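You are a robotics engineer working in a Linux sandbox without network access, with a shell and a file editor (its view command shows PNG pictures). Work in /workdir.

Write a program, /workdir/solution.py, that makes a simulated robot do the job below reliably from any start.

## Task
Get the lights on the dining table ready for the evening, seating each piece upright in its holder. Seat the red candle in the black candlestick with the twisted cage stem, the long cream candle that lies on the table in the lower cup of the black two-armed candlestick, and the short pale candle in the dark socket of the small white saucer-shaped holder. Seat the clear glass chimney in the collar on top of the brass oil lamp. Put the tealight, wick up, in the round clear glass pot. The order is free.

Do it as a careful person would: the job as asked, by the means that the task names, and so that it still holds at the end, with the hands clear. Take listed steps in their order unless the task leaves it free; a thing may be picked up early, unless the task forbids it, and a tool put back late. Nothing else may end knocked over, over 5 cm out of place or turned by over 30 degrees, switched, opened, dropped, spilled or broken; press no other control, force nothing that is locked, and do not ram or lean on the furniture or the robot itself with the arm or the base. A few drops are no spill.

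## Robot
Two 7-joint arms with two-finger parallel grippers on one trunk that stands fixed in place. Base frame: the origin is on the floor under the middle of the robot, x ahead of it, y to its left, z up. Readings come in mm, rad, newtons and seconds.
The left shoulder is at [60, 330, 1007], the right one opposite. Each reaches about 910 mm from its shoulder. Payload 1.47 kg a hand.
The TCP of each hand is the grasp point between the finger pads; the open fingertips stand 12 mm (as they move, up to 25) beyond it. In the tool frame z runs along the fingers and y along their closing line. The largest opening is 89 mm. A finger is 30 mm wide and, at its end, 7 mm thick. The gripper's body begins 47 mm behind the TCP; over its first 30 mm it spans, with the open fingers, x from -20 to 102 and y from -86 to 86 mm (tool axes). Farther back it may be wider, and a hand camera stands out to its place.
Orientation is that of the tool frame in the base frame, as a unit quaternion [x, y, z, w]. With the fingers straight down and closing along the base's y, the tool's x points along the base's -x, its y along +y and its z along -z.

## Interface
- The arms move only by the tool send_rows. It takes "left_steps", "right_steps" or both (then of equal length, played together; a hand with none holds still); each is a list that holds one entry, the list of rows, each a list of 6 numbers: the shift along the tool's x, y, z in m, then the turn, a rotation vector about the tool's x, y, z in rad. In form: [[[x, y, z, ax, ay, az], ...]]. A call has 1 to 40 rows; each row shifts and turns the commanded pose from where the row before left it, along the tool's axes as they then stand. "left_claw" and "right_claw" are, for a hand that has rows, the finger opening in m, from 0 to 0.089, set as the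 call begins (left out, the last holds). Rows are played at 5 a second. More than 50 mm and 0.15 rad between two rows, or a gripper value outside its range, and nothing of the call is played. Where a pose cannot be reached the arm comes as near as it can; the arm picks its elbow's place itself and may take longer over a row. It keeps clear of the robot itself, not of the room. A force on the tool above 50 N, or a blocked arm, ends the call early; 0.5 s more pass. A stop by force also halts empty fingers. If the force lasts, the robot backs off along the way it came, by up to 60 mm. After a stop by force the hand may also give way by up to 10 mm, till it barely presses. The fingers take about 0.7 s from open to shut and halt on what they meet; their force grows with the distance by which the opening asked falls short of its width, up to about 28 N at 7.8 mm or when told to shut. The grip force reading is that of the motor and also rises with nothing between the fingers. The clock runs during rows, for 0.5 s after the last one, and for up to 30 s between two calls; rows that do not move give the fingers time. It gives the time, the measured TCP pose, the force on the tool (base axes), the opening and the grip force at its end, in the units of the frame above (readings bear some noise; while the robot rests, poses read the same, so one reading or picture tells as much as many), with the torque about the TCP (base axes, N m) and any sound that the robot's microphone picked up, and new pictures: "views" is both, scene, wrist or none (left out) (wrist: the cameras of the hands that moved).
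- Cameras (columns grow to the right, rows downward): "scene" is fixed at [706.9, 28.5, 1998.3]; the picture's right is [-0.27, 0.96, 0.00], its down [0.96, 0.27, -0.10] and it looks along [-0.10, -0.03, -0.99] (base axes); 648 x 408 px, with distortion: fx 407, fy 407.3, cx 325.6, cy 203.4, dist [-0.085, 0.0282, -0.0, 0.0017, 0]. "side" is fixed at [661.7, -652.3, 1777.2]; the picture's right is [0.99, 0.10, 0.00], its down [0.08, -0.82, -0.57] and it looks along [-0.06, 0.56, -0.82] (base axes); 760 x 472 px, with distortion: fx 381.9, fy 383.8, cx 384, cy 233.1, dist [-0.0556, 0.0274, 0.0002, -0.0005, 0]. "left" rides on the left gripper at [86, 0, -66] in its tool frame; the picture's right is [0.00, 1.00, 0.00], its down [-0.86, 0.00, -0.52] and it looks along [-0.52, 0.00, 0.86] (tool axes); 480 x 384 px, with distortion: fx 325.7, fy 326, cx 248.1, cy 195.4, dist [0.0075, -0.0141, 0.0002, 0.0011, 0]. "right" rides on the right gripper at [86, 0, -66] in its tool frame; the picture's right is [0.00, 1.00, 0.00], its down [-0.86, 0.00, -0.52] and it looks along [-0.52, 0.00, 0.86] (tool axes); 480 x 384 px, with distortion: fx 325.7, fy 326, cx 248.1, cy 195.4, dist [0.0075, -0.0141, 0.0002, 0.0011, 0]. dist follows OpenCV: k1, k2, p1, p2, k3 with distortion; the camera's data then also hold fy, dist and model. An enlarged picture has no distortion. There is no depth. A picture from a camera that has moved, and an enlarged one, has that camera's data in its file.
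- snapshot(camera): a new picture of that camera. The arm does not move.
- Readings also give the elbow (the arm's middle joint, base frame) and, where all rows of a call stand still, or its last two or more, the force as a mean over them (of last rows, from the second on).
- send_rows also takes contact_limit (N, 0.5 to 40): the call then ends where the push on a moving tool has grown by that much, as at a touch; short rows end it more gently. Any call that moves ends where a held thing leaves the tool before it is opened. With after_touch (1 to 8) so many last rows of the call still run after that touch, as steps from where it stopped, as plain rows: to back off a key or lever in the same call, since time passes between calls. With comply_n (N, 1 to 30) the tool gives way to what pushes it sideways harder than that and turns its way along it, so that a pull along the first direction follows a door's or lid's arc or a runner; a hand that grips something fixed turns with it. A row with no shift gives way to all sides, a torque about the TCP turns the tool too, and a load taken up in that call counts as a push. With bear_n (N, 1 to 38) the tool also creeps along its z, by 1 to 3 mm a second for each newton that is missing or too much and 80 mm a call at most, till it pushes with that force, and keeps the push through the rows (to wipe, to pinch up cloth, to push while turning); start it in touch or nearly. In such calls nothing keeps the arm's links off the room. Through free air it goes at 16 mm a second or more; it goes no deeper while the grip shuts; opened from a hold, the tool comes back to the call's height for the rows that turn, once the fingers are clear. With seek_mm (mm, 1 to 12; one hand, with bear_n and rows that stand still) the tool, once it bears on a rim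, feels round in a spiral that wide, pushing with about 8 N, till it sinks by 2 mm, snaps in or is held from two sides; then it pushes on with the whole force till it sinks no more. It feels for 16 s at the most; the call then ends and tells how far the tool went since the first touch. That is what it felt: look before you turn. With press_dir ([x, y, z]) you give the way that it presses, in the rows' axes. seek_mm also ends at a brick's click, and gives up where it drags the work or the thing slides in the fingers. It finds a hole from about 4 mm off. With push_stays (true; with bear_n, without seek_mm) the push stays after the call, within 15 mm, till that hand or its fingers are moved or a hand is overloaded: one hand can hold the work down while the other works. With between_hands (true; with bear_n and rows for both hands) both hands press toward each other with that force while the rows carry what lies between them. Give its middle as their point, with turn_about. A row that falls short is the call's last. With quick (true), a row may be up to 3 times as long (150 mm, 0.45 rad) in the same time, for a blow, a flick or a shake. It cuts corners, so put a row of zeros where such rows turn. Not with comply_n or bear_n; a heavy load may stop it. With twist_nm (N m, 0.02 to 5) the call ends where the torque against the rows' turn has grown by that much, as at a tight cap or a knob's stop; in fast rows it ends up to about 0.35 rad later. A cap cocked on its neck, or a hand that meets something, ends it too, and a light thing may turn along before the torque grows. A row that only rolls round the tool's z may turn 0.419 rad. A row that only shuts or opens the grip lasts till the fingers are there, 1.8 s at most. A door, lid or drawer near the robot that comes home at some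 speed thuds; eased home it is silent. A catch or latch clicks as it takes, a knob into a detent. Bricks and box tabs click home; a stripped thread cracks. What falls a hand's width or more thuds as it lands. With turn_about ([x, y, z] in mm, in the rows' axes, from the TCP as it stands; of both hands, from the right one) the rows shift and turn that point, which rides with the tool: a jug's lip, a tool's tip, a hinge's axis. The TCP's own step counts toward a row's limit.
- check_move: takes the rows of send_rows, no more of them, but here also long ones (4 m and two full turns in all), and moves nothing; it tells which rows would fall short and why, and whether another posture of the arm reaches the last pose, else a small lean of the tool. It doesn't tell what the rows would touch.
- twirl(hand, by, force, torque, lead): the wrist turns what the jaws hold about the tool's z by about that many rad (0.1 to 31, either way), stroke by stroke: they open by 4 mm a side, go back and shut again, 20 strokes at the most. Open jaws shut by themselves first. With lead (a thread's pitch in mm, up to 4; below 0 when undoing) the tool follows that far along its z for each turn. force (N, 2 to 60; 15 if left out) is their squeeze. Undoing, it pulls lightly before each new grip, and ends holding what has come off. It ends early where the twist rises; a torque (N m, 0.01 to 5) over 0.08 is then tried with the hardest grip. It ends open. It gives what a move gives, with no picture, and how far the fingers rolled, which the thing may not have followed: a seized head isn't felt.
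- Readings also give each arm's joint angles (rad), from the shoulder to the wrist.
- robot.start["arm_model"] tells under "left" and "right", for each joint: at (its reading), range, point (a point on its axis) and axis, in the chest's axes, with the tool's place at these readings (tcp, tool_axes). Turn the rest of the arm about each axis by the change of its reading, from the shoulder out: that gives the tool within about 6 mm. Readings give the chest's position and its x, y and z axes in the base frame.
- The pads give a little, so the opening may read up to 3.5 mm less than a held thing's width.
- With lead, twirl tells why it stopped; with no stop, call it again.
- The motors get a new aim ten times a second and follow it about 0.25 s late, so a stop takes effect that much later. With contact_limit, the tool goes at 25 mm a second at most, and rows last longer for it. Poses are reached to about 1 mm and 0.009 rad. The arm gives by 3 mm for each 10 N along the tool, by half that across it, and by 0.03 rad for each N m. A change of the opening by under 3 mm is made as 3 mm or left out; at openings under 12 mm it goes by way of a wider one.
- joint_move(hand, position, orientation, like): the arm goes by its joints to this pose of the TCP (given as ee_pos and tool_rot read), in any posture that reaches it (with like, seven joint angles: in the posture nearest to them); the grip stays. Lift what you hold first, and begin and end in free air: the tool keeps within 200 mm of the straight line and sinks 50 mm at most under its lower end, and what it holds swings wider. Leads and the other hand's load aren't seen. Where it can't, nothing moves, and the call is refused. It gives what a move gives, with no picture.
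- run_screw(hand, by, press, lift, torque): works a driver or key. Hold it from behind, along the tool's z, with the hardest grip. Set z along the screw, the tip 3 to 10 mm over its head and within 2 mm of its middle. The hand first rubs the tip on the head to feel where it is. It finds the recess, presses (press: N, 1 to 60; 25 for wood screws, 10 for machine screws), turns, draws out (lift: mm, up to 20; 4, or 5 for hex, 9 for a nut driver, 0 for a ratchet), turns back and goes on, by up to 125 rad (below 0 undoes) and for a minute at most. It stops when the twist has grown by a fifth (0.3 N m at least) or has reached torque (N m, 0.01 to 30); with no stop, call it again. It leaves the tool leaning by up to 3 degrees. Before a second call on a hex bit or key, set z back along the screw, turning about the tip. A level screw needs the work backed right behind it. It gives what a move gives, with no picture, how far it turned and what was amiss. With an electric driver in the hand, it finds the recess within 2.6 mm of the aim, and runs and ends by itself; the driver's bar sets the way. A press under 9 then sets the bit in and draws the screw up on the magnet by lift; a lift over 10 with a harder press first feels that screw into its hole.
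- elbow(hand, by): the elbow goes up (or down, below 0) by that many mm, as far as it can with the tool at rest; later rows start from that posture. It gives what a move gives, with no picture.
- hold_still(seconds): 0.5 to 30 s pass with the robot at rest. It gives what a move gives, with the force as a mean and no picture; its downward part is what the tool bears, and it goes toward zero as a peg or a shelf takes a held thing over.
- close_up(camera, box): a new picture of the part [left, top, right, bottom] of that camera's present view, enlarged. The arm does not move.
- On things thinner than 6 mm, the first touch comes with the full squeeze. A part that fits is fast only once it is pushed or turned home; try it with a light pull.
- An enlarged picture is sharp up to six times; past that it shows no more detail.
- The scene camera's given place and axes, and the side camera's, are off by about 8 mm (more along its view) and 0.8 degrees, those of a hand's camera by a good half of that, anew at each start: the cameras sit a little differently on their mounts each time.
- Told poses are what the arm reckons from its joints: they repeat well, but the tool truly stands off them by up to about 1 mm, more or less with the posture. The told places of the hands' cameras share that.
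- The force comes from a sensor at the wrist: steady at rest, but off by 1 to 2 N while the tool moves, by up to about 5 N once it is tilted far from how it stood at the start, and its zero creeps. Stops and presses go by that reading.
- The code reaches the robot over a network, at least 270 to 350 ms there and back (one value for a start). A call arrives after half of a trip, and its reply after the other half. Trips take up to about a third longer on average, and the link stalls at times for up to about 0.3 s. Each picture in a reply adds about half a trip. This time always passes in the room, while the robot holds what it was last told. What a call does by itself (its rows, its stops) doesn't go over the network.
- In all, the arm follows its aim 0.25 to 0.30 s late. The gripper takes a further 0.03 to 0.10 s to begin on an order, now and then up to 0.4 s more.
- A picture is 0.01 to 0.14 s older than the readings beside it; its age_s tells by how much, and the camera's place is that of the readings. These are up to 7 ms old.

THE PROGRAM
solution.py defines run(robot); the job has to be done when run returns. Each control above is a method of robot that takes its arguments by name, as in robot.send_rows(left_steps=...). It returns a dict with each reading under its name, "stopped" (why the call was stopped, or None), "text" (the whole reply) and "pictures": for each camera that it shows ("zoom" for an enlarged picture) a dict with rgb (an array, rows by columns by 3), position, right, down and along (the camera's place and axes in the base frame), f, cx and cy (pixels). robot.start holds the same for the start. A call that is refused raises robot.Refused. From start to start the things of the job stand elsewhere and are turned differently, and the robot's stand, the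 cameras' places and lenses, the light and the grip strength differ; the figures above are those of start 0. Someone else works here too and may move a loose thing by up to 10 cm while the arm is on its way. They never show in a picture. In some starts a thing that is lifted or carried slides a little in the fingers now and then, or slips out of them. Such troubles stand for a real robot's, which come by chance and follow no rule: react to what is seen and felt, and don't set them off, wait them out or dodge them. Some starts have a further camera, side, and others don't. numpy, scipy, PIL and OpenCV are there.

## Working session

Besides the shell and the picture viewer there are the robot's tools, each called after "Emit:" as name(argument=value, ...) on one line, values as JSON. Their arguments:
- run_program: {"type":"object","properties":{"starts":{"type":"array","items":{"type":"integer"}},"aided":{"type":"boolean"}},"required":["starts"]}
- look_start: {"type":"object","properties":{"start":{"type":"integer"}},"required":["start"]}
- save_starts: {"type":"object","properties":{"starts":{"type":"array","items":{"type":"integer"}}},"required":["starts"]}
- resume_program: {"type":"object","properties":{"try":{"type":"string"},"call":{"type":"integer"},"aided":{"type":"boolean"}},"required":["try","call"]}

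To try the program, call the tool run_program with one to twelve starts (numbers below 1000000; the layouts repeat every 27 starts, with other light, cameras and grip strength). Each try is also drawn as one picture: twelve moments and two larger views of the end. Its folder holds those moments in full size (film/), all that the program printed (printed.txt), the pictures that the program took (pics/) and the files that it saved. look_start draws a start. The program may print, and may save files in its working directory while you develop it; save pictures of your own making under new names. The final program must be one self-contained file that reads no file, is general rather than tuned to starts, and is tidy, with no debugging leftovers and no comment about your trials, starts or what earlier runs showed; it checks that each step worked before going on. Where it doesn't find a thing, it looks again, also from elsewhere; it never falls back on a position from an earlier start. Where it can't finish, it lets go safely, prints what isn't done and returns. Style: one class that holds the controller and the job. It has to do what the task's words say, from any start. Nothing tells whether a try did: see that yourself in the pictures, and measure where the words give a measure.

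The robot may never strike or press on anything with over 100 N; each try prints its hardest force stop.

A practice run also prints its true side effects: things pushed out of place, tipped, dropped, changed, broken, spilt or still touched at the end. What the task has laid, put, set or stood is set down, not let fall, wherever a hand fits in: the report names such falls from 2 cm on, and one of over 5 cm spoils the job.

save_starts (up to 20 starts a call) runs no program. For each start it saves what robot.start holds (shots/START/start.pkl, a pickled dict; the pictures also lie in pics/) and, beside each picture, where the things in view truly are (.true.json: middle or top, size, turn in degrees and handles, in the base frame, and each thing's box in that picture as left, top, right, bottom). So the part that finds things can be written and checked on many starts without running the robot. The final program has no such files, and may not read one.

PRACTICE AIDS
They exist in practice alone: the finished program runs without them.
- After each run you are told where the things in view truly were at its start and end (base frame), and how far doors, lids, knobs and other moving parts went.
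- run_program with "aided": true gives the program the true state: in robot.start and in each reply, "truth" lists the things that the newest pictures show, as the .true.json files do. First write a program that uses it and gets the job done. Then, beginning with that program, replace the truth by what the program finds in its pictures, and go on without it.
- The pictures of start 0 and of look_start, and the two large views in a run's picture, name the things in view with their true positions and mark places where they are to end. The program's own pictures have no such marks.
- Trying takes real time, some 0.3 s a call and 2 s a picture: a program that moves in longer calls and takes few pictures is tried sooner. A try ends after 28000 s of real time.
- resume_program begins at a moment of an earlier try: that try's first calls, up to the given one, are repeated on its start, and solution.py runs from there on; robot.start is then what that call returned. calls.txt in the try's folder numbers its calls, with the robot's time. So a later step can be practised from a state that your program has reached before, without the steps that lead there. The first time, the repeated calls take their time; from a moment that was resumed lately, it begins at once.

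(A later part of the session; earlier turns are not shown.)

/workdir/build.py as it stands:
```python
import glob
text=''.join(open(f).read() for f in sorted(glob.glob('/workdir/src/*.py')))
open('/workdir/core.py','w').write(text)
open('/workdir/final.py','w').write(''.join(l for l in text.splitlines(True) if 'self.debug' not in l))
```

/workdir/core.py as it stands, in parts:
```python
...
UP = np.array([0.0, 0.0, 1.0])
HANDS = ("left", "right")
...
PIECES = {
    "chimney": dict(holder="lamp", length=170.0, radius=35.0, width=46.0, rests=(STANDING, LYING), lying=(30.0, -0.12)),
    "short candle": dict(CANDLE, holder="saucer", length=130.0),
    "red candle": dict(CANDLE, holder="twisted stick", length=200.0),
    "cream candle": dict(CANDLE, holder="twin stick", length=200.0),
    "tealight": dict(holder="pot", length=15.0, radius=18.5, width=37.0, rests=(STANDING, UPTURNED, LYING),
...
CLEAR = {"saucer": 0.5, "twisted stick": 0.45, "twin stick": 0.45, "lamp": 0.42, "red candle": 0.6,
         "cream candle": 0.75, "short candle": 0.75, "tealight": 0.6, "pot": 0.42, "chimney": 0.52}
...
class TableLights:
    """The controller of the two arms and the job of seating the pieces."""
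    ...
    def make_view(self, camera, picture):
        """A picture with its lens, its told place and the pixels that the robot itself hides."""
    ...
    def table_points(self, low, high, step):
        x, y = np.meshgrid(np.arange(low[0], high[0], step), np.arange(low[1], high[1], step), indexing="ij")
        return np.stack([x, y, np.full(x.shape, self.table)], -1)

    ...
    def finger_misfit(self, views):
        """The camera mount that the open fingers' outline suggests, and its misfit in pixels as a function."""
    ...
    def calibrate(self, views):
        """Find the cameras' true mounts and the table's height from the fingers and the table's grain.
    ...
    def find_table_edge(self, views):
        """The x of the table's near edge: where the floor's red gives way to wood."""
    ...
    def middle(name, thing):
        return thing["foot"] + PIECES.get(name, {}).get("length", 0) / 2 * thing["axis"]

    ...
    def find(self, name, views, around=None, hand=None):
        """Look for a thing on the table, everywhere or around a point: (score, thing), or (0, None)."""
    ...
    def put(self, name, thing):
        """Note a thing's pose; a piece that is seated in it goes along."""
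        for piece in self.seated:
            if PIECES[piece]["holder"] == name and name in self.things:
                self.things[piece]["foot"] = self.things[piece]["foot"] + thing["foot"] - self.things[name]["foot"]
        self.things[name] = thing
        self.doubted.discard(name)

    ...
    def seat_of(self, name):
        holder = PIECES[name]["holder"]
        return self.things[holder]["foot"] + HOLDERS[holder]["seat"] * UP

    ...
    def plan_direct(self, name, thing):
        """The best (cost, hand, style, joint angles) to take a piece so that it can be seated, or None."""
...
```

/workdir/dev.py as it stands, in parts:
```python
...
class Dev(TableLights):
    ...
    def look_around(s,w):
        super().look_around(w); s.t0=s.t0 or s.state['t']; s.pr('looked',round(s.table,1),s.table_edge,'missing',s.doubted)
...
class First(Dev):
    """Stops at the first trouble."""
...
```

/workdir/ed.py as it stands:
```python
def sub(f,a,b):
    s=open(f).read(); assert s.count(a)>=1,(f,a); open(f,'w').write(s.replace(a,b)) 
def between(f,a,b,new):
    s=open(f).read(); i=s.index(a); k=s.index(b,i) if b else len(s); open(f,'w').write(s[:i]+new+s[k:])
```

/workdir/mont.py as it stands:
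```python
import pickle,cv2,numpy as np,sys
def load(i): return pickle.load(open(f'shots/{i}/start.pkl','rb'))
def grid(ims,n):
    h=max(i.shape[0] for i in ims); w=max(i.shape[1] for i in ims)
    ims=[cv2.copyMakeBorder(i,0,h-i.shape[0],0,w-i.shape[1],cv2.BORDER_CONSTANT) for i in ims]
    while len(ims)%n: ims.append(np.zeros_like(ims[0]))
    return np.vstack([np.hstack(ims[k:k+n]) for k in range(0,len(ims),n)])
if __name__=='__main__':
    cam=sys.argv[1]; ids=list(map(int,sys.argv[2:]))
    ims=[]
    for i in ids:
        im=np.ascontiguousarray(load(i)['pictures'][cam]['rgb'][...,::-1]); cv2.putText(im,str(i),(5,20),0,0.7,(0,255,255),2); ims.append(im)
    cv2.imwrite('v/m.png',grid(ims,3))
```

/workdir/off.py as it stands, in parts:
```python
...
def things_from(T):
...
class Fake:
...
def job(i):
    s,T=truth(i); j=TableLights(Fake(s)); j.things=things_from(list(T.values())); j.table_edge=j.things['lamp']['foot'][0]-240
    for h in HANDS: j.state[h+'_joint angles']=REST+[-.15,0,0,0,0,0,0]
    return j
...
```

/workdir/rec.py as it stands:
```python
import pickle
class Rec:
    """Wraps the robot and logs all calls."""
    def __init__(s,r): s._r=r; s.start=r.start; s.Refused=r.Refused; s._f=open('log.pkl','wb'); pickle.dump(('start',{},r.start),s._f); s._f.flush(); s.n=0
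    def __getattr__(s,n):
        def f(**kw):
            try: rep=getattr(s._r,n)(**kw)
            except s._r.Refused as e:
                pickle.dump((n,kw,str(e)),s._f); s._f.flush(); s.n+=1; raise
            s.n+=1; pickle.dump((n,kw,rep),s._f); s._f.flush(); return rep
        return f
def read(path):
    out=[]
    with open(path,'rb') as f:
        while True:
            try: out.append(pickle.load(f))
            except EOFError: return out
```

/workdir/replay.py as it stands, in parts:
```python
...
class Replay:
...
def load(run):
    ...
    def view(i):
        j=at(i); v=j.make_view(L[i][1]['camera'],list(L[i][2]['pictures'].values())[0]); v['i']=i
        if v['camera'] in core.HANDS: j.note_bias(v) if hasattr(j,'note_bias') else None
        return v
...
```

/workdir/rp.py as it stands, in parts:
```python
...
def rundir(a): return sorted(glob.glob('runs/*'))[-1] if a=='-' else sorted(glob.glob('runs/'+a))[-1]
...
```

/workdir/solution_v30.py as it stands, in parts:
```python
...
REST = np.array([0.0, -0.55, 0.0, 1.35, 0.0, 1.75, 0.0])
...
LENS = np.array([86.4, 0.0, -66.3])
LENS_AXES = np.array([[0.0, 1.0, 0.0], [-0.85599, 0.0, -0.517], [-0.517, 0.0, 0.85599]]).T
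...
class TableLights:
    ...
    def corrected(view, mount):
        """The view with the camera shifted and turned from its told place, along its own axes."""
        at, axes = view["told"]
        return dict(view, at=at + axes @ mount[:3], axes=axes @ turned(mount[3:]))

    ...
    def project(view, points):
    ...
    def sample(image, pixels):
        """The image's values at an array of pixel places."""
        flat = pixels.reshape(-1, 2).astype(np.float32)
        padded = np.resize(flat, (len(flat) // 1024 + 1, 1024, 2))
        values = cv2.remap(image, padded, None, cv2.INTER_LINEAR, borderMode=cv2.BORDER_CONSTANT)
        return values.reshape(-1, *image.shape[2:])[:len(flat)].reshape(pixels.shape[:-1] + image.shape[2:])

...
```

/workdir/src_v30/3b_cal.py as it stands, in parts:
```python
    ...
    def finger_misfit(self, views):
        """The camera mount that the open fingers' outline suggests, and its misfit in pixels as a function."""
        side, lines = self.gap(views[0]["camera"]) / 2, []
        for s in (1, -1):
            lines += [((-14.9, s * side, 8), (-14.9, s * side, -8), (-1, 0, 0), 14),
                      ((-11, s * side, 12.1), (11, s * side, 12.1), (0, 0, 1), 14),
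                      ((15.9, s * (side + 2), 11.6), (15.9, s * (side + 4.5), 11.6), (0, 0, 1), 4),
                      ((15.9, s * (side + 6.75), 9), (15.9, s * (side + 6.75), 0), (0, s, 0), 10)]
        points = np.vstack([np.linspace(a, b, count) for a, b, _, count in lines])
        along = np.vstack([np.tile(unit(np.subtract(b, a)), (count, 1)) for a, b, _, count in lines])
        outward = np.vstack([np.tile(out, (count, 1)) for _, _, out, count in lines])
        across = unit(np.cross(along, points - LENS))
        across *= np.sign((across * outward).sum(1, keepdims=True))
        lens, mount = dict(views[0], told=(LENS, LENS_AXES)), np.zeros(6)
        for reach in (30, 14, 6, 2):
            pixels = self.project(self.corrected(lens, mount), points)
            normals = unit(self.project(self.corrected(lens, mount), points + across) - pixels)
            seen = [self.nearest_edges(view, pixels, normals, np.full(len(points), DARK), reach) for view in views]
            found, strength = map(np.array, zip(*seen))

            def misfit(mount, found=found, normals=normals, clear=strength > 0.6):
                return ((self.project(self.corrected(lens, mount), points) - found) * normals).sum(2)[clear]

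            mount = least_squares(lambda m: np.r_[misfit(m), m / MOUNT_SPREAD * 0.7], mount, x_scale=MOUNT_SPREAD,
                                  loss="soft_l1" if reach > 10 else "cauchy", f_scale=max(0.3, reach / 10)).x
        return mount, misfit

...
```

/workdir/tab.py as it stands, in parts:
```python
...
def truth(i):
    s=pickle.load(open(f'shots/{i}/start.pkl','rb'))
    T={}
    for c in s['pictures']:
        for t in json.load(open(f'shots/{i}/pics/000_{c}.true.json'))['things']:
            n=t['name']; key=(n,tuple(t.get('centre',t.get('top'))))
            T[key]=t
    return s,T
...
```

View /workdir/v/m.png

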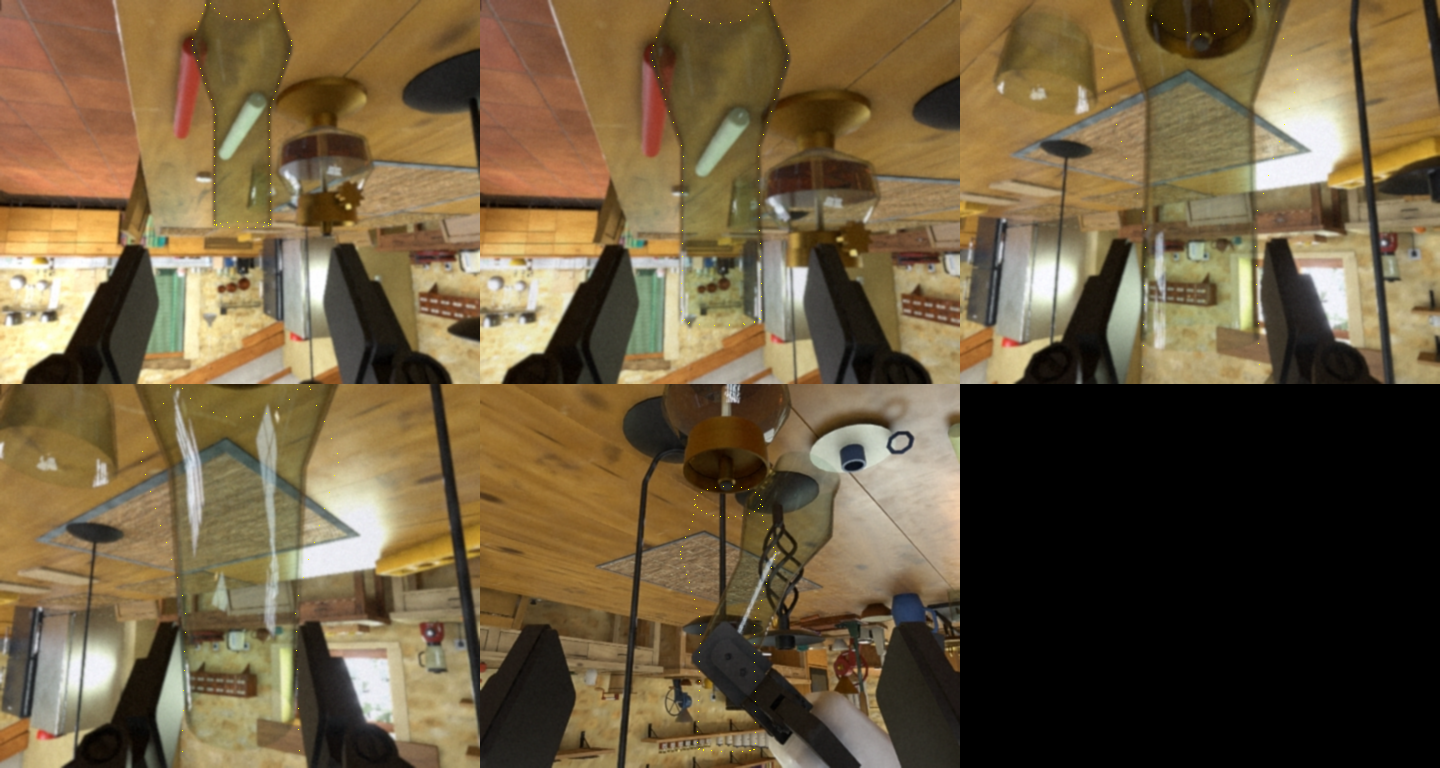

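```bash
cd /workdir && cat runs/030_start126/pics/006_left.json | head -c 700; echo; ls runs/030_start126/pics/*.png | sed -n 5,20p | xargs -n1 basename | tr '\n' ' '; cat > t31.py <<'E'
"""Replays an unaided try's first survey, with the readings of a logged try of the same start."""
import sys,glob,json,pickle,cv2,numpy as np
from replay import *
import dev
from core import *
L=read(rundir(sys.argv[2])+'/log.pkl'); pics=sorted(glob.glob(rundir(sys.argv[1])+'/pics/*.png')); pics=[p for p in pics if '/000_' not in p]
k=0
for n,kw,r in L[1:31]:
    if n in('snapshot','close_up'):
        p=list(r['pictures'].values())[0]; J=json.load(open(pics[k][:-3]+'json')); im=cv2.imread(pics[k])[...,::-1]
        print(pics[k][-14:],im.shape,p['rgb'].shape,np.round(np.array(J['position'])-p['position'],1) if 'position' in J else J.keys()); p['rgb']=im; k+=1
        for key in ('position','right','down','along','f','cx','cy'):
            if key in J: p[key]=J[key]
dev.First.out=None
j=dev.First(Replay(L,30))
try: j.look_around(CLEAR)
except (Stop,dev.Halt): pass
print(j.table,j.table_edge,j.mounts)
E
python3 t31.py 030_start126 031_start126
```

```text
{"position": [559.7, 178.2, 1350.0], "right": [0.0027, -0.9993, -0.0373], "down": [-0.9091, 0.0131, -0.4164], "along": [0.4166, 0.0351, -0.9084], "f": 325.7, "cx": 248.1, "cy": 195.4, "fy": 326.0, "dist": [0.0075, -0.0141, 0.0002, 0.0011, 0], "model": "radial", "age_s": 0.037}
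006_left.png 009_left.png 011_left.png 014_left.png 016_left.png 023_right.png 025_right.png 028_right.png 030_right.png 033_right.png 037_zoom.png 038_zoom.png 042_left.png 044_left.png 047_left.png 050_left.png s/006_left.png (384, 480, 3) (384, 480, 3) [ 0.  -1.  -0.1]
s/009_left.png (384, 480, 3) (384, 480, 3) [ 0.7 -0.1 -0.5]
s/011_left.png (384, 480, 3) (384, 480, 3) [ 0.3 -0.4  0. ]
s/014_left.png (384, 480, 3) (384, 480, 3) [0.2 0.1 0.2]
s/016_left.png (384, 480, 3) (384, 480, 3) [-0.2  0.2  0.1]
/023_right.png (384, 480, 3) (384, 480, 3) [-0.1  0.4 -0.4]
/025_right.png (384, 480, 3) (384, 480, 3) [-0.5  0.5  0. ]
/028_right.png (384, 480, 3) (384, 480, 3) [ 0.5  1.4 -0.1]
/030_right.png (384, 480, 3) (384, 480, 3) [-0.6  0.2  0.4]
/033_right.png (384, 480, 3) (384, 480, 3) [ 0.2  0.5 -0.2]
s/037_zoom.png (411, 648, 3) (411, 648, 3) [0. 0. 0.]
s/038_zoom.png (411, 648, 3) (411, 648, 3) [0. 0. 0.]
[30 51s]   find saucer 0.99 [708.86 236.67 760.38]
[30 51s]   find twisted stick 0.0 None
[30 51s]   find twin stick 0.0 None
[30 51s]   find lamp 0.47 [741.21  -0.35 760.38]
[30 51s]   find red candle 0.73 [ 581.79 -120.7   771.38]
[30 51s]   find cream candle 0.81 [ 662.37 -199.86  771.38]
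[30 51s]   find short candle 1.0 [588.95 277.47 771.38]
[30 51s]   find tealight 0.99 [ 559.7  -350.69  760.38]
[30 51s]   find pot 0.64 [ 809.19 -388.57  760.38]
[30 51s]   find chimney 0.0 None
760.3797242205087 516.0 {'left': array([ 5.07, -1.95, 13.86, -0.01,  0.01,  0.02]), 'right': array([-0.31,  5.31, -8.06,  0.01, -0.  ,  0.  ]), 'scene': array([-3.37,  0.97, 23.75,  0.  ,  0.01,  0.  ])}
```

```bash
cd /workdir && cat src/1kin.py
```

```text
    # ---------------------------------------------------------------- kinematics

    def read_arm(self, hand):
        model = self.state["arm_model"][hand]
        chest = np.array(self.state["chest position"])
        axes = np.array(self.state["chest axes"]).T
        return dict(at=np.array(model["at"]), range=np.array(model["range"]),
                    point=np.array(model["point"]) @ axes.T + chest,
                    axis=unit(np.array(model["axis"]) @ axes.T),
                    tcp=axes @ model["tcp"] + chest, tool=axes @ np.array(model["tool_axes"]).T)

    def forward(self, hand, joints):
        """TCP, tool axes, joint points and joint axes for rows of joint angles."""
        arm = self.arms[hand]
        joints = np.atleast_2d(joints)
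        turn, shift = np.tile(np.eye(3), (len(joints), 1, 1)), np.zeros((len(joints), 3))
        points, axes = [], []
        for point, axis, angle in zip(arm["point"], arm["axis"], (joints - arm["at"]).T):
            points.append(turn @ point + shift)
            axes.append(turn @ axis)
            turn = turn @ turned(angle[:, None] * axis)
            shift = points[-1] - turn @ point
        return turn @ arm["tcp"] + shift, turn @ arm["tool"], np.stack(points, 1), np.stack(axes, 1)

    def inverse(self, hand, place, axes, seeds, steps=60):
        """Joint angles for rows of poses, and for each a cost that is infinite where it is out of reach."""
        low, high = self.arms[hand]["range"].T
        joints = np.array(seeds, float)
        for step in range(steps + 1):
            tcp, tool, points, hinges = self.forward(hand, joints)
            twist = Rotation.from_matrix(axes @ tool.transpose(0, 2, 1)).as_rotvec()
            error = np.hstack([(place - tcp) / 300, twist])
            jacobian = np.concatenate([np.cross(hinges, tcp[:, None] - points) / 300, hinges], 2)
            square = jacobian.transpose(0, 2, 1) @ jacobian
            cramp = np.maximum(joints - high + 0.45, 0) - np.maximum(low + 0.45 - joints, 0)
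            if step == steps:
                break
            drift = -0.6 * cramp - (joints - REST) * [0.02, 0.03, 0.02, 0, 0.01, 0, 0]
            drift *= step < steps - 10
            wanted = error - np.einsum("nij,ni->nj", jacobian, drift)
            change = drift + (jacobian @ np.linalg.solve(square + 1e-3 * np.eye(6), wanted[..., None]))[..., 0]
            change /= np.maximum(1, np.abs(change).max(1, keepdims=True) / 0.35)
            joints = np.clip(joints + change, low + 0.06, high - 0.06)
        agility = np.sqrt(np.abs(np.linalg.eigvalsh(square)[:, 0]))
        cost = (12 * (cramp ** 2).sum(1) + 12 * np.maximum(0.2 - agility, 0)
                + ((joints - REST) ** 2) @ [0.08, 0.15, 0.08, 0, 0.05, 0, 0])
        return joints, np.where((np.linalg.norm(error, axis=1) < 2e-3) & (agility > 0.04), cost, np.inf)

    def joints(self, hand):
        return np.array(self.state[hand + "_joint angles"])

    def pose(self, hand):
        """The tool's pose, made to agree with the place given with the hand's last picture."""
        offset, twist = self.bias[hand]
        return (self.state[hand + "_ee_pos"] + offset,
                twist @ Rotation.from_quat(self.state[hand + "_tool_rot"]).as_matrix())

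    def gap(self, hand):
        return self.state[hand + "_finger_gap"]

    # ---------------------------------------------------------------- clearance

    def arm_spheres(self, hand, joints, gap, load):
        """Spheres round the arm, the gripper and its load; the first few are the fingertips."""
        tcp, tool, points, hinges = self.forward(hand, joints)
        tip, side, knuckle = fingertip(gap), gap / 2, 46 + 0.35 * gap
        half = [(8, side + 5, tip - 8, 9), (-8, side + 5, tip - 8, 9), (0, side + 6, tip - 24, 16),
                (0, side + 10, tip - 42, 16), (0, knuckle, -38 - 0.33 * gap, 14), (0, 28, -72, 28),
                (0, 14, -105, 40)]
        local = [(x, s * y, z, r) for x, y, z, r in half for s in (1, -1)]
        local += [(0, 0, -72, 28), (0, 0, -145, 43), (0, 0, -190, 45), (0, 0, -240, 52),
                  (95, 0, -95, 22), (62, 0, -118, 14), (-48, 0, -111, 28)]
        if load is not None:
            piece = PIECES[load["name"]]
            radius = piece["radius"]
            for along in np.linspace(min(radius, piece["length"] / 2), piece["length"] - radius / 2, 9):
                slim = load["name"] == "chimney" and along > 80
                local.append((*(load["foot"] + along * load["axis"]), 21 if slim else radius + 1))
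        local = np.array(local)
        centres = [tcp[:, None] + local[:, :3] @ tool.transpose(0, 2, 1)]
        radii = list(local[:, 3])
        shoulder, elbow, wrist = points[:, 1], points[:, 3], points[:, 5]
        forearm = hinges[:, 4] * np.sign(((wrist - elbow) * hinges[:, 4]).sum(1, keepdims=True))
        links = [(wrist + s * 35 * hinges[:, 5], 56) for s in (1, -1)]
        links += [(wrist - back * forearm, 60) for back in (70, 140, 210, 280)]
        links += [(elbow + s * 35 * hinges[:, 3], 66) for s in (1, -1)]
        links += [(shoulder + part * (elbow - shoulder), 70) for part in (0, 0.35, 0.7)]
        centres.append(np.stack([centre for centre, _ in links], 1))
        return np.concatenate(centres, 1), np.array(radii + [radius for _, radius in links])

    def cylinders(self, name):
        """Upright cylinders (x, y, radius, bottom, top) that enclose a thing."""
        foot, axis = self.things[name]["foot"], self.things[name]["axis"]
        if name in HOLDERS:
            parts = [(foot, *part) for part in HOLDERS[name]["bulk"]]
            if name == "twin stick":
                way = self.things[name]["way"]
                parts += [(foot + TWIN_FOOT * way, 69, 0, 100), (foot + TWIN_HIGH * way, 18, 25, 425),
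                          (foot + TWIN_HIGH * way, 44, 425, 455)]
        elif axis[2] > 0.999:
            parts = [(foot, PIECES[name]["radius"] + 1, 0, PIECES[name]["length"] + 8)]
        else:
            radius = PIECES[name]["radius"]
            parts = [(foot + along * axis, radius + 2, -radius, radius)
                     for along in np.linspace(5, PIECES[name]["length"], 12)]
        return [(at[0], at[1], radius, at[2] + bottom, at[2] + top) for at, radius, bottom, top in parts]

    def room_boxes(self):
        """The table, the robot's trunk, the chairs' backs and the ends of the table, which are kept out of."""
        edge, top = self.table_edge, self.table
        return np.array([[(edge, -2000, top - 120), (2000, 2000, top)],
                         [(-160, -490, 0), (190, 490, 760)],
                         [(-170, -50, 0), (-40, 50, 2000)],
                         [(edge - 180, 440, 0), (edge - 15, 2000, top + 160)],
                         [(edge - 180, -2000, 0), (edge + 15, -540, top + 160)],
                         [(900, -2000, 0), (2000, -600, 2000)],
                         *([] if self.things else UNSEEN)], float)

    def distance_to(self, names, points):
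        """How far each point is from the nearest of these things."""
        parts = [part for name in names for part in self.cylinders(name)]
        if not parts:
            return np.full(points.shape[:-1], np.inf)
        x, y, radius, bottom, top = np.array(parts).T
        beside = np.hypot(points[..., :1] - x, points[..., 1:2] - y) - radius
        beyond = np.maximum(bottom - points[..., 2:], points[..., 2:] - top)
        return np.hypot(np.maximum(beside, 0), np.maximum(beyond, 0)).min(-1)

    def standing(self, *but):
        """The names of the things that no hand holds."""
        carried = [load["name"] for load in self.held.values() if load]
        return [name for name in self.things if name not in (*carried, *but)]

    def clearance(self, hand, joints, gap=None, load="held", skip=None, touch=None):
        """For rows of joint angles, the least distance of arm and load from anything else.

        The thing named by skip does not count; the fingers and the load may meet the one named by touch.
        """
        load = self.held[hand] if isinstance(load, str) else load
        centres, radii = self.arm_spheres(hand, joints, self.gap(hand) if gap is None else gap, load)
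        working = np.r_[0:8, 21:len(radii) - 11]
        boxes = self.room_boxes()
        outside = np.maximum(boxes[:, 0] - centres[:, :, None], centres[:, :, None] - boxes[:, 1])
        distance = np.linalg.norm(np.maximum(outside, 0), axis=3)
        if touch:
            distance[:, working, 0] = np.inf
        names = self.standing(skip, touch, load and load["name"])
        distance = np.minimum(distance.min(2), self.distance_to(names, centres))
        if touch in self.things and touch != skip:
            touched = self.distance_to([touch], centres)
            touched[:, working] = np.inf
            distance = np.minimum(distance, touched)
        other = OTHER[hand]
        theirs, their_radii = self.arm_spheres(other, self.joints(other), self.gap(other), self.held[other])
        between = np.linalg.norm(centres[:, :, None] - theirs[0, 8:], axis=3) - their_radii[8:] - 20
        distance = np.minimum(distance, between.min(2)) - radii
        own = np.linalg.norm(centres[:, :-11, None] - centres[:, None, -8:], axis=3) - radii[-8:] - radii[:-11, None]
        own[:, 15:18, :3] = np.inf
        return np.minimum(distance.min(1), own.min((1, 2)) + 15)

    def postures(self, hand, poses, near=None, **room):
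        """For each pose the best joint angles, preferably near the given ones, and their cost."""
        near = self.joints(hand) if near is None else near
        seeds = [near] + [(swing, 0.1, -0.6 * swing, 1.6, 0, 1.0, roll)
                          for swing in (-0.7, 0.7) for roll in (-2.4, 0, 2.4)]
        count = len(seeds)
        place = np.repeat([pose[0] for pose in poses], count, 0)
        axes = np.repeat([pose[1] for pose in poses], count, 0)
        joints, cost = self.inverse(hand, place, axes, np.tile(seeds, (len(poses), 1)))
        free = np.full(len(joints), -np.inf)
        reached = np.isfinite(cost)
        if reached.any():
            free[reached] = self.clearance(hand, joints[reached], **room)
        cost = np.where(free > 2, cost + np.maximum(25 - free, 0) * 0.08, np.inf)
        cost += 0.25 * np.linalg.norm((joints - near) * JOINT_WEIGHT, axis=1)
        best = cost.reshape(-1, count).argmin(1) + count * np.arange(len(poses))
        return joints[best], cost[best]

    def line_is_free(self, hand, joints, start, end, margin=2.0, **room):
        """Whether the tool can go straight from one pose to another, beginning near these joint angles."""
        parts = np.linspace(0, 1, int(np.linalg.norm(end[0] - start[0]) / 15) + 2)
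        twist = Rotation.from_matrix(start[1].T @ end[1]).as_rotvec()
        place = start[0] + parts[:, None] * (end[0] - start[0])
        axes = start[1] @ turned(parts[:, None] * twist)
        path, cost = self.inverse(hand, place, axes, np.tile(joints, (len(parts), 1)), steps=20)
        return bool(np.isfinite(cost).all() and np.abs(np.diff(path, axis=0)).max() < 0.4
                    and self.clearance(hand, path, **room).min() > margin)

    def find_path(self, hand, goal, margin, over_table):
        """Joint-space waypoints to the goal through a small random road map, or None."""
        start, load = self.joints(hand), self.held[hand]
        ends = np.array([start, goal])
        end_room = self.clearance(hand, ends)

        def allowed(joints):
            away = np.linalg.norm((joints[:, None] - ends) * JOINT_WEIGHT, axis=2)
            good = self.clearance(hand, joints) > np.minimum(margin, (end_room - 3 + 40 * away).min(1))
            if load and over_table:
                tcp, tool = self.forward(hand, np.vstack([ends, joints]))[:2]
                middle = tcp + tool @ (load["foot"] + load["axis"] * PIECES[load["name"]]["length"] / 2)
                rise = (tool @ load["axis"])[:, 2]
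                good &= middle[2:, 0] > min(self.table_edge + 40, middle[:2, 0].min() - 8)
                good &= middle[2:, 2] < middle[:2, 2].max() + 70
                good &= rise[2:] > rise[:2].min() - 0.12
            return good

        def passable(a, b):
            joints = np.linspace(a, b, int(np.abs((b - a) * JOINT_WEIGHT).max() / 0.025) + 3)
            tcp = self.forward(hand, joints)[0]
            bow = np.linalg.norm(tcp - np.linspace(tcp[0], tcp[-1], len(tcp)), axis=1).max()
            return bow < 150 and tcp[:, 2].min() > min(tcp[0, 2], tcp[-1, 2]) - 35 and allowed(joints[1:-1]).all()

        if passable(start, goal):
            return [goal]
        low, high = self.arms[hand]["range"].T
        count = 400
        nodes = start + self.random.uniform(-0.05, 1.05, (count, 1)).clip(0, 1) * (goal - start)
        nodes += self.random.uniform(0, 1, (count, 1)) ** 3 * (REST - nodes) * [1, 1, 1, 1, 0.5, 0.5, 0]
        nodes += self.random.normal(size=(count, 7)) * self.random.uniform(0.03, 0.35, (count, 1))
        nodes = np.clip(nodes, low + 0.15, high - 0.15)
        nodes = np.vstack([ends, nodes[allowed(nodes)][:150]])
        length = np.linalg.norm((nodes[:, None] - nodes) * JOINT_WEIGHT, axis=2)
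        length = length + 0.15 * length ** 2 + 0.25
        checked = set()
        for _ in range(500):
            total, before = dijkstra(length, indices=0, return_predecessors=True)
            if not np.isfinite(total[1]):
                break
            route = [1]
            while route[0] != 0:
                route.insert(0, before[route[0]])
            for a, b in zip(route, route[1:]):
                if (a, b) not in checked and not passable(nodes[a], nodes[b]):
                    length[a, b] = length[b, a] = 0
                    break
                checked.add((a, b))
            else:
                return list(nodes[route[1:]])
        return None
```

```bash
cd /workdir && cat > t32.py <<'E'
import sys,glob,json,pickle,cv2,numpy as np
from replay import *
from off import Fake
from mont import grid
from core import *
np.set_printoptions(precision=3,suppress=True,linewidth=200)
def views_from(run,logrun):
    L=read(rundir(logrun)+'/log.pkl'); j=TableLights(Fake(L[0][2])); V=[]; k=0
    pics=[p for p in sorted(glob.glob(rundir(run)+'/pics/*.png')) if '/000_' not in p]
    for n,kw,r in L[1:31]:
        j.state.update(r)
        if n in('snapshot','close_up'):
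            J=json.load(open(pics[k][:-3]+'json')); J['rgb']=cv2.imread(pics[k])[...,::-1]; k+=1
            V.append(j.make_view(kw['camera'],J))
    return j,V
if __name__=='__main__':
  for run in ('030_start126','031_start126'):
    j,V=views_from(run,'031_start126')
    for h in HANDS:
        m,f=j.finger_misfit([v for v in V if v['camera']==h]); e=f(m); print(run,h,m,len(e),np.median(np.abs(e)))
    j.calibrate(V); print(j.mounts,j.table,j.debug[1:]); print(j.debug[0])
    if run[2]=='0': cv2.imwrite('v/m.png',grid([np.ascontiguousarray(v['rgb'][...,::-1].astype(np.uint8)) for v in V[:10]],4)[:, :])
E
python3 t32.py
```

```text
030_start126 left [-23.144  31.151   5.174   0.287   0.197  -0.104] 206 0.15233574385810977
030_start126 right [-0.635  6.699 -8.451  0.017 -0.     0.003] 415 0.15203001977548763
{'left': array([ 5.069, -1.951, 13.855, -0.007,  0.01 ,  0.016]), 'right': array([-0.314,  5.309, -8.059,  0.005, -0.002,  0.004]), 'scene': array([-3.37 ,  0.971, 23.751,  0.003,  0.007,  0.002])} 760.3797242205087 (1610, np.float64(0.17179993527305024))
[[ 0.097  0.267 -0.06  -0.001  0.     0.   ]
 [ 0.     0.     0.     0.     0.     0.   ]
 [-0.147 -0.162  0.007  0.    -0.    -0.   ]
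 [ 0.042 -0.117 -0.03   0.     0.     0.   ]
 [ 0.102  0.     0.035 -0.     0.    -0.   ]
 [ 0.187  0.67   0.605 -0.001  0.     0.001]
 [ 0.783  0.444 -0.442 -0.001  0.002  0.   ]
 [ 0.437  0.148 -0.107 -0.    -0.001  0.   ]
 [-0.788  0.747 -0.653 -0.002 -0.001 -0.   ]
 [-0.311 -0.016  0.523 -0.002 -0.001 -0.   ]
 [ 0.     0.     0.     0.     0.     0.   ]
 [ 0.     0.     0.     0.     0.     0.   ]]
031_start126 left [-0.29  16.402  1.36   0.14   0.001 -0.083] 215 0.24426320453637473
031_start126 right [-0.595  6.642 -8.422  0.017 -0.     0.003] 415 0.16710875161441122
{'left': array([ 4.533, -0.223, 11.43 ,  0.005,  0.002, -0.004]), 'right': array([-0.297,  5.311, -8.047,  0.005, -0.003,  0.004]), 'scene': array([-2.609,  1.425, 23.165,  0.002,  0.006,  0.001])} 760.089943249409 (2968, np.float64(0.1678702485890326))
[[ 0.106  0.047  0.901  0.     0.    -0.001]
 [-1.34  -0.144  0.086 -0.001  0.    -0.   ]
 [ 0.01   0.245 -0.294  0.002  0.001 -0.001]
 [ 1.519 -0.315 -0.098 -0.001  0.001 -0.001]
 [ 0.137 -0.155  0.313 -0.     0.    -0.001]
 [ 0.017  1.032  0.372 -0.002  0.    -0.001]
 [ 0.397  0.846 -0.96  -0.001  0.    -0.001]
 [ 0.262  0.835 -0.343 -0.    -0.001 -0.001]
 [-0.444  1.    -0.494 -0.002 -0.001 -0.002]
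 [-0.141  0.471  0.283 -0.002 -0.002 -0.001]
 [ 0.     0.     0.     0.     0.     0.   ]
 [ 0.     0.     0.     0.     0.     0.   ]]
```

View /workdir/v/m.png

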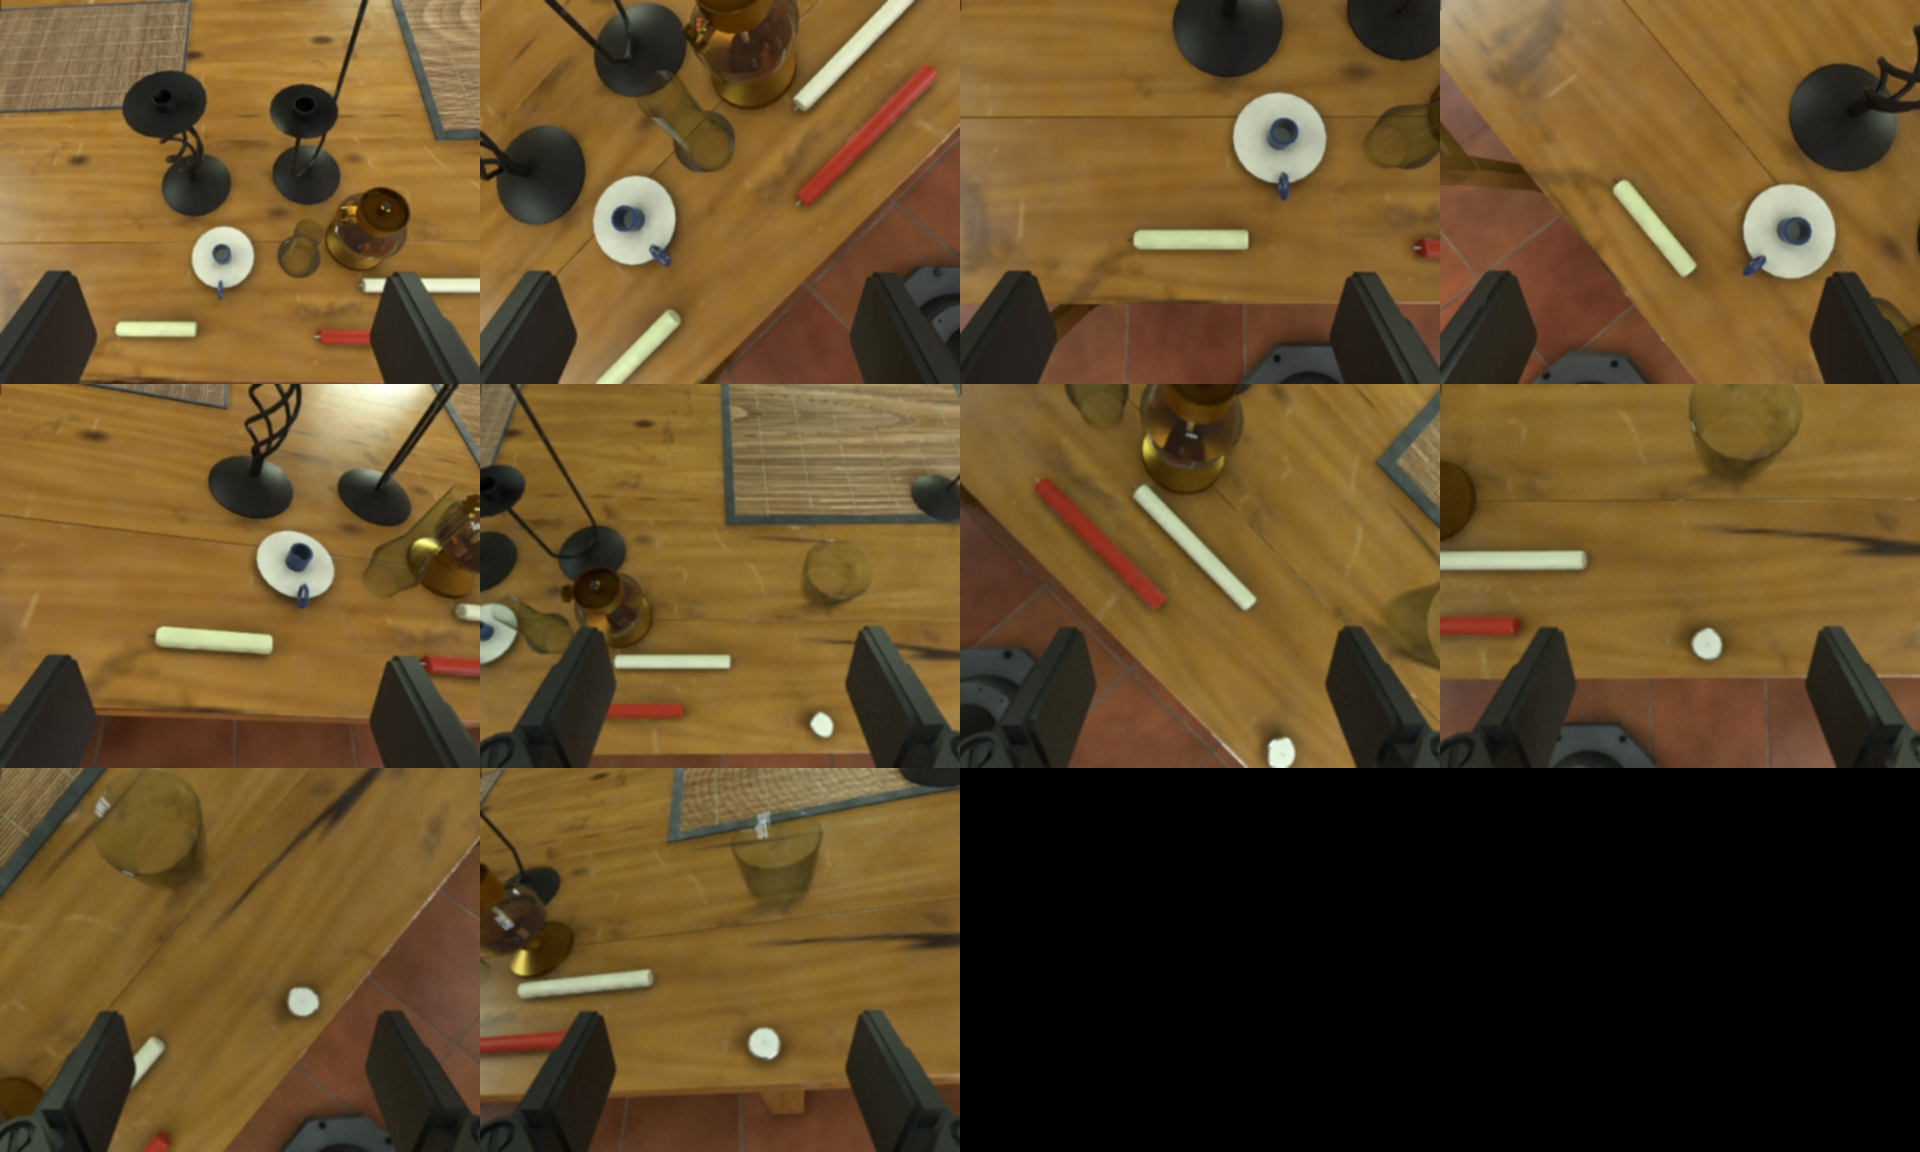

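```bash
cd /workdir && python3 - <<'E'
from ed import *
sub('src/3b_cal.py','''        lens, mount = dict(views[0], told=(LENS, LENS_AXES)), np.zeros(6)
        for reach in (30, 14, 6, 2):
''','''        lens = dict(views[0], told=(LENS, LENS_AXES))
        shade = np.max([view["log"][..., 0] for view in views], 0)
        shifts = np.array(list(product(range(-18, 19), range(-18, 19), range(-26, 27, 2))))
        shifted = points - (shifts @ LENS_AXES.T)[:, None]
        inside, outside = (self.sample(shade, self.project(self.corrected(lens, np.zeros(6)), shifted + sign * across))
                           for sign in (-1, 1))
        mount = np.r_[shifts[((outside - inside).clip(0, 0.8) * (inside > 0)).sum(1).argmax()], np.zeros(3)]
        for reach in (7, 4, 2):
''')
sub('src/3b_cal.py','''loss="soft_l1" if reach > 10 else "cauchy", f_scale=max(0.3, reach / 10)).x''','''loss="cauchy", f_scale=max(0.3, reach / 10)).x''')
E
python3 build.py; cat > t33.py <<'E'
from t32 import *
import importlib.util,time,os
spec=importlib.util.spec_from_file_location('old','/workdir/solution_v30.py'); old=importlib.util.module_from_spec(spec); spec.loader.exec_module(old)
def survey_views(d):
    L=read('runs/031_start126/log.pkl'); st=dict(L[0][2]); j=TableLights(Fake(st)); V=[]
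    pics=[p for p in sorted(glob.glob(d+'/pics/*.png')) if '/000_' not in p][:12]
    for h in HANDS: j.state[h+'_finger_gap']=88.9; j.state[h+'_joint angles']=REST+[-.15,0,0,0,0,0,0]
    for p in pics:
        J=json.load(open(p[:-3]+'json')); J['rgb']=cv2.imread(p)[...,::-1]; c=p.split('_')[-1][:-4]
        V.append(j.make_view('scene' if c=='zoom' else c,J))
    return j,V
if __name__=='__main__':
  for d in sorted(glob.glob('runs/023_*')+glob.glob('runs/024_*')+glob.glob('runs/030_*')):
    j,V=survey_views(d); o=d[5:]
    for h in HANDS:
        W=[v for v in V if v['camera']==h]; t=time.time(); m,f=j.finger_misfit(W); t=time.time()-t; m0,f0=old.TableLights.finger_misfit(j,W)
        o+=f" | {m[:3].round(1)} n {len(f(m))}/{len(f0(m0))} med {np.median(np.abs(f(m))):.2f} d {np.abs(m-m0)[:3].max():.1f}"
    print(o,f'{t:.1f}s',flush=True)
E
python3 t33.py
```

```text
023_start100 | [-2.4 -2.1  3.8] n 377/377 med 0.13 d 0.0 | [2.6 0.  1.2] n 399/401 med 0.08 d 0.1 0.6s
023_start101 | [-4.5 -3.2  5.5] n 366/371 med 0.09 d 0.1 | [ 2.6  1.5 13.4] n 358/335 med 0.09 d 0.1 0.6s
023_start102 | [ 0.2  1.6 -8.3] n 411/411 med 0.09 d 0.1 | [-0.   0.8  3.2] n 401/400 med 0.08 d 0.1 0.6s
023_start103 | [-2.3 -5.4 -1.1] n 383/383 med 0.09 d 0.2 | [-2.9 -0.1  4.8] n 395/395 med 0.15 d 0.1 0.6s
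023_start104 | [-4.2 -4.9  6.9] n 342/343 med 0.13 d 0.1 | [-2.  -2.6  8.1] n 365/365 med 0.10 d 0.2 0.8s
023_start105 | [ 1.6 -5.5 -1.8] n 396/397 med 0.09 d 0.3 | [-0.8  1.3 -2.6] n 409/408 med 0.09 d 0.2 0.6s
023_start106 | [-3.3 -3.5  2.7] n 375/379 med 0.08 d 0.3 | [ 0.2 -1.6 18.7] n 294/108 med 0.10 d 40.6 0.7s
023_start107 | [ 0.2  4.4 -2.4] n 408/410 med 0.11 d 0.1 | [ 1.1 -4.3 -2.6] n 405/412 med 0.08 d 0.2 0.6s
023_start108 | [ 4.8  1.6 -5. ] n 415/415 med 0.10 d 0.1 | [ 2.7 -0.5 -2.8] n 409/410 med 0.08 d 0.2 0.9s
023_start109 | [-0.1 -4.2 -1.7] n 383/395 med 0.11 d 0.0 | [2.1 2.8 6.6] n 411/411 med 0.08 d 0.1 0.8s
023_start110 | [-2.1  3.7 -1.5] n 403/402 med 0.07 d 0.2 | [-3.3  2.2  4.4] n 405/397 med 0.12 d 0.1 0.6s
023_start111 | [-3.3 -3.5 -6.4] n 405/407 med 0.12 d 0.1 | [ 1.6 -0.9 -1.7] n 407/406 med 0.14 d 0.1 0.6s
024_start112 | [-4.7 -2.6  3.1] n 395/395 med 0.09 d 0.2 | [5.1 4.8 5.3] n 408/403 med 0.08 d 0.3 0.6s
024_start113 | [1.5 0.5 6.2] n 383/383 med 0.10 d 0.0 | [ 1.5 -0.6 -0.8] n 395/399 med 0.09 d 0.2 0.6s
024_start114 | [ 4.6 -3.3 -6.3] n 409/408 med 0.10 d 0.0 | [ 0.4 -0.5 -1.2] n 406/408 med 0.10 d 0.1 0.6s
024_start115 | [ 1.1 -3.2 -2.3] n 408/412 med 0.07 d 0.1 | [-0.3 -4.8 -1.8] n 380/381 med 0.10 d 0.1 0.6s
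024_start116 | [-0.6  0.3 -0.2] n 383/405 med 0.12 d 0.1 | [-1.5 -4.8  0.8] n 368/366 med 0.12 d 0.0 0.6s
024_start117 | [-2.7  1.6  2.9] n 415/395 med 0.12 d 0.1 | [ 3.1 -1.6 -4.5] n 413/413 med 0.11 d 0.0 0.6s
024_start118 | [1.1 2.9 0.3] n 370/375 med 0.11 d 0.1 | [ 1.4 -0.7  8.3] n 347/357 med 0.07 d 0.1 0.6s
024_start119 | [-5.4  0.1 -7.4] n 410/412 med 0.08 d 0.1 | [-1.4 -1.2  4.5] n 384/385 med 0.08 d 0.0 0.6s
024_start120 | [0.8 5.8 3.2] n 405/404 med 0.14 d 0.1 | [ 0.2  0.8 -1.6] n 409/409 med 0.10 d 0.1 0.6s
024_start121 | [1.6 0.2 2.6] n 398/406 med 0.10 d 0.1 | [ 1.1 -0.7  2.1] n 391/389 med 0.06 d 0.1 0.6s
024_start122 | [-3.3  3.4 -4.1] n 389/388 med 0.10 d 0.1 | [-4.3 -1.  -7.9] n 414/416 med 0.08 d 0.0 0.6s
024_start123 | [-0.1 -3.2 -4.4] n 401/400 med 0.11 d 0.1 | [ 2.4 -0.   7. ] n 358/366 med 0.07 d 0.1 0.6s
030_start124 | [-2.4 -2.9 -9.5] n 413/412 med 0.07 d 0.1 | [-2.5 -1.9  6.9] n 363/367 med 0.08 d 0.0 0.6s
030_start125 | [ 2.5  1.1 -0.1] n 397/397 med 0.17 d 0.1 | [ 1.  -0.9 -0.5] n 395/396 med 0.09 d 0.0 0.6s
030_start126 | [ 4.   0.2 11.8] n 352/212 med 0.11 d 30.5 | [-0.6  6.4 -8.5] n 414/414 med 0.16 d 0.1 0.6s
030_start127 | [ 1.7  1.2 -2.6] n 399/407 med 0.10 d 0.2 | [ 2.2  3.3 -9.8] n 412/412 med 0.08 d 0.1 0.6s
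030_start128 | [-2.3 -4.1  5.9] n 350/351 med 0.19 d 0.1 | [-0.8  5.8  2.6] n 412/399 med 0.11 d 0.1 0.5s
030_start129 | [-0.2  3.8 12.9] n 390/370 med 0.12 d 0.3 | [-2.3  0.9 -1.4] n 403/404 med 0.15 d 0.1 0.6s
030_start130 | [-1.5 -4.6 -2.6] n 394/396 med 0.10 d 0.1 | [ 1.5 -2.2  5.7] n 372/383 med 0.10 d 0.2 0.6s
030_start131 | [-5.5 -4.5 -0.8] n 389/388 med 0.08 d 0.1 | [-5.5 -1.8  4.2] n 360/360 med 0.09 d 0.1 0.6s
030_start132 | [-0.6 -2.2 -1.7] n 390/403 med 0.10 d 0.0 | [-1.1  2.1 -9.7] n 414/414 med 0.09 d 0.1 0.6s
030_start133 | [ 1.9  5.8 -0.6] n 396/394 med 0.13 d 0.1 | [ 4.5 -3.5  0.8] n 390/394 med 0.11 d 0.1 0.6s
030_start134 | [ 0.9 -0.7  2.9] n 399/399 med 0.15 d 0.0 | [ 1.  -3.9  7.1] n 360/360 med 0.12 d 0.1 0.6s
030_start150 | [ 2.9 -5.1  6. ] n 354/353 med 0.11 d 0.1 | [ 2.1 -2.8  3.5] n 370/373 med 0.15 d 0.1 0.6s
```

```bash
cd /workdir && cat tab.py | head -20; cat > t34.py <<'E'
from t33 import *
from tab import truth
from off import things_from
for d in sorted(glob.glob(sys.argv[1])):
    j,V=survey_views(d); n=int(d.split('start')[1]); T=things_from(list(truth(n%27)[1].values()))
    V0=V; V=j.calibrate(V); j.table_edge=j.find_table_edge(V)
    P=j.table_points((520,-500),(950,500),100).reshape(-1,3); off=np.abs(j.project(V[-1],P)-j.project(V0[-1],P)).max()*np.linalg.norm(V[-1]['at']-[700,0,760])/V[-1]['focal'][0]
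    o=f"{n} n {j.debug[1]} med {j.debug[2]:.2f} tab {j.table:.1f} sceneoff {off:.0f} |"
    for name in CLEAR:
        s,t=j.find(name,V)
        if t: j.put(name,t); o+=f" {s:.2f}/{np.linalg.norm((j.middle(name,t)-j.middle(name,T[name]))[:2]):.1f}"
        else: o+=f" MISSING:{name}"
    print(o,flush=True)
E
cp core.py core_bg.py; (OMP_NUM_THREADS=1 OPENBLAS_NUM_THREADS=1 nohup python3 t34.py 'runs/0[23][340]_start1[0-9][0-9]' > b.txt 2>&1 &); sleep 5; cat > t35.py <<'E'
from off import *
np.set_printoptions(precision=1,suppress=True,linewidth=200)
j=job(21); j.table_edge=516.
for t in j.things.values(): t.setdefault('way',UP)
for n in list(PIECES)[:4]: j.things[n]=dict(foot=j.seat_of(n),axis=UP.copy(),way=UP)
for y in (-450,-480,-500,-520,-547,-580):
    o=''
    for x in (540,552,580,620,700):
        j.things['tealight']['foot'][:2]=x,y; p=j.plan_direct('tealight',j.things['tealight']); o+=f" {x}:{p and (round(float(p[0]),1),int(np.degrees(p[2][0])))}"
    print(y,o,flush=True)
E
python3 t35.py; ls runs/030_start129/pics/*.png | tail -32 | xargs -n1 basename | tr '\n' ' '
```

```text
import json,pickle,sys
import numpy as np
def truth(i):
    s=pickle.load(open(f'shots/{i}/start.pkl','rb'))
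    T={}
    for c in s['pictures']:
        for t in json.load(open(f'shots/{i}/pics/000_{c}.true.json'))['things']:
            n=t['name']; key=(n,tuple(t.get('centre',t.get('top'))))
            T[key]=t
    return s,T
if __name__=='__main__':
  for i in range(40):
    s,T=truth(i)
    print(i,' '.join(f"{k[0].split()[0][:4]}({k[1][0]:.0f},{k[1][1]:.0f},{k[1][2]:.0f}|{t['yaw']:.0f})" for k,t in T.items()))
  for i in range(40):
    s,T=truth(i)
    print(i,[(c,p['position'].round().tolist(),p['rgb'].shape[:2],p['f'],p['along'].round(2).tolist()) for c,p in s['pictures'].items() if c in('scene','side')], s['pictures']['left']['f'],s['pictures']['left']['rgb'].shape)
-450  540:(1.8, 59) 552:(1.8, 59) 580:(1.8, 59) 620:(1.8, 59) 700:(1.7, 59)
-480  540:(2.4, 59) 552:(1.9, 59) 580:(1.8, 59) 620:(1.8, 59) 700:(1.7, 59)
-500  540:(3.5, 59) 552:(3.1, 59) 580:(1.8, 59) 620:(1.8, 59) 700:(1.7, 59)
-520  540:(5.4, 44) 552:(5.4, 44) 580:(3.0, 59) 620:(1.7, 59) 700:(1.7, 59)
-547  540:None 552:None 580:None 620:(2.2, 59) 700:(1.7, 59)
-580  540:None 552:None 580:None 620:(2.9, 59) 700:(1.7, 59)
193_left.png 202_zoom.png 203_zoom.png 204_left.png 208_left.png 209_zoom.png 211_left.png 212_zoom.png 219_zoom.png 220_left.png 223_zoom.png 224_zoom.png 227_zoom.png 228_zoom.png 229_right.png 232_right.png 234_zoom.png 235_zoom.png 238_right.png 239_zoom.png 240_zoom.png 248_right.png 249_zoom.png 250_zoom.png 252_zoom.png 253_zoom.png 254_zoom.png 255_zoom.png 256_zoom.png 257_zoom.png 258_zoom.png 260_zoom.png 
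```

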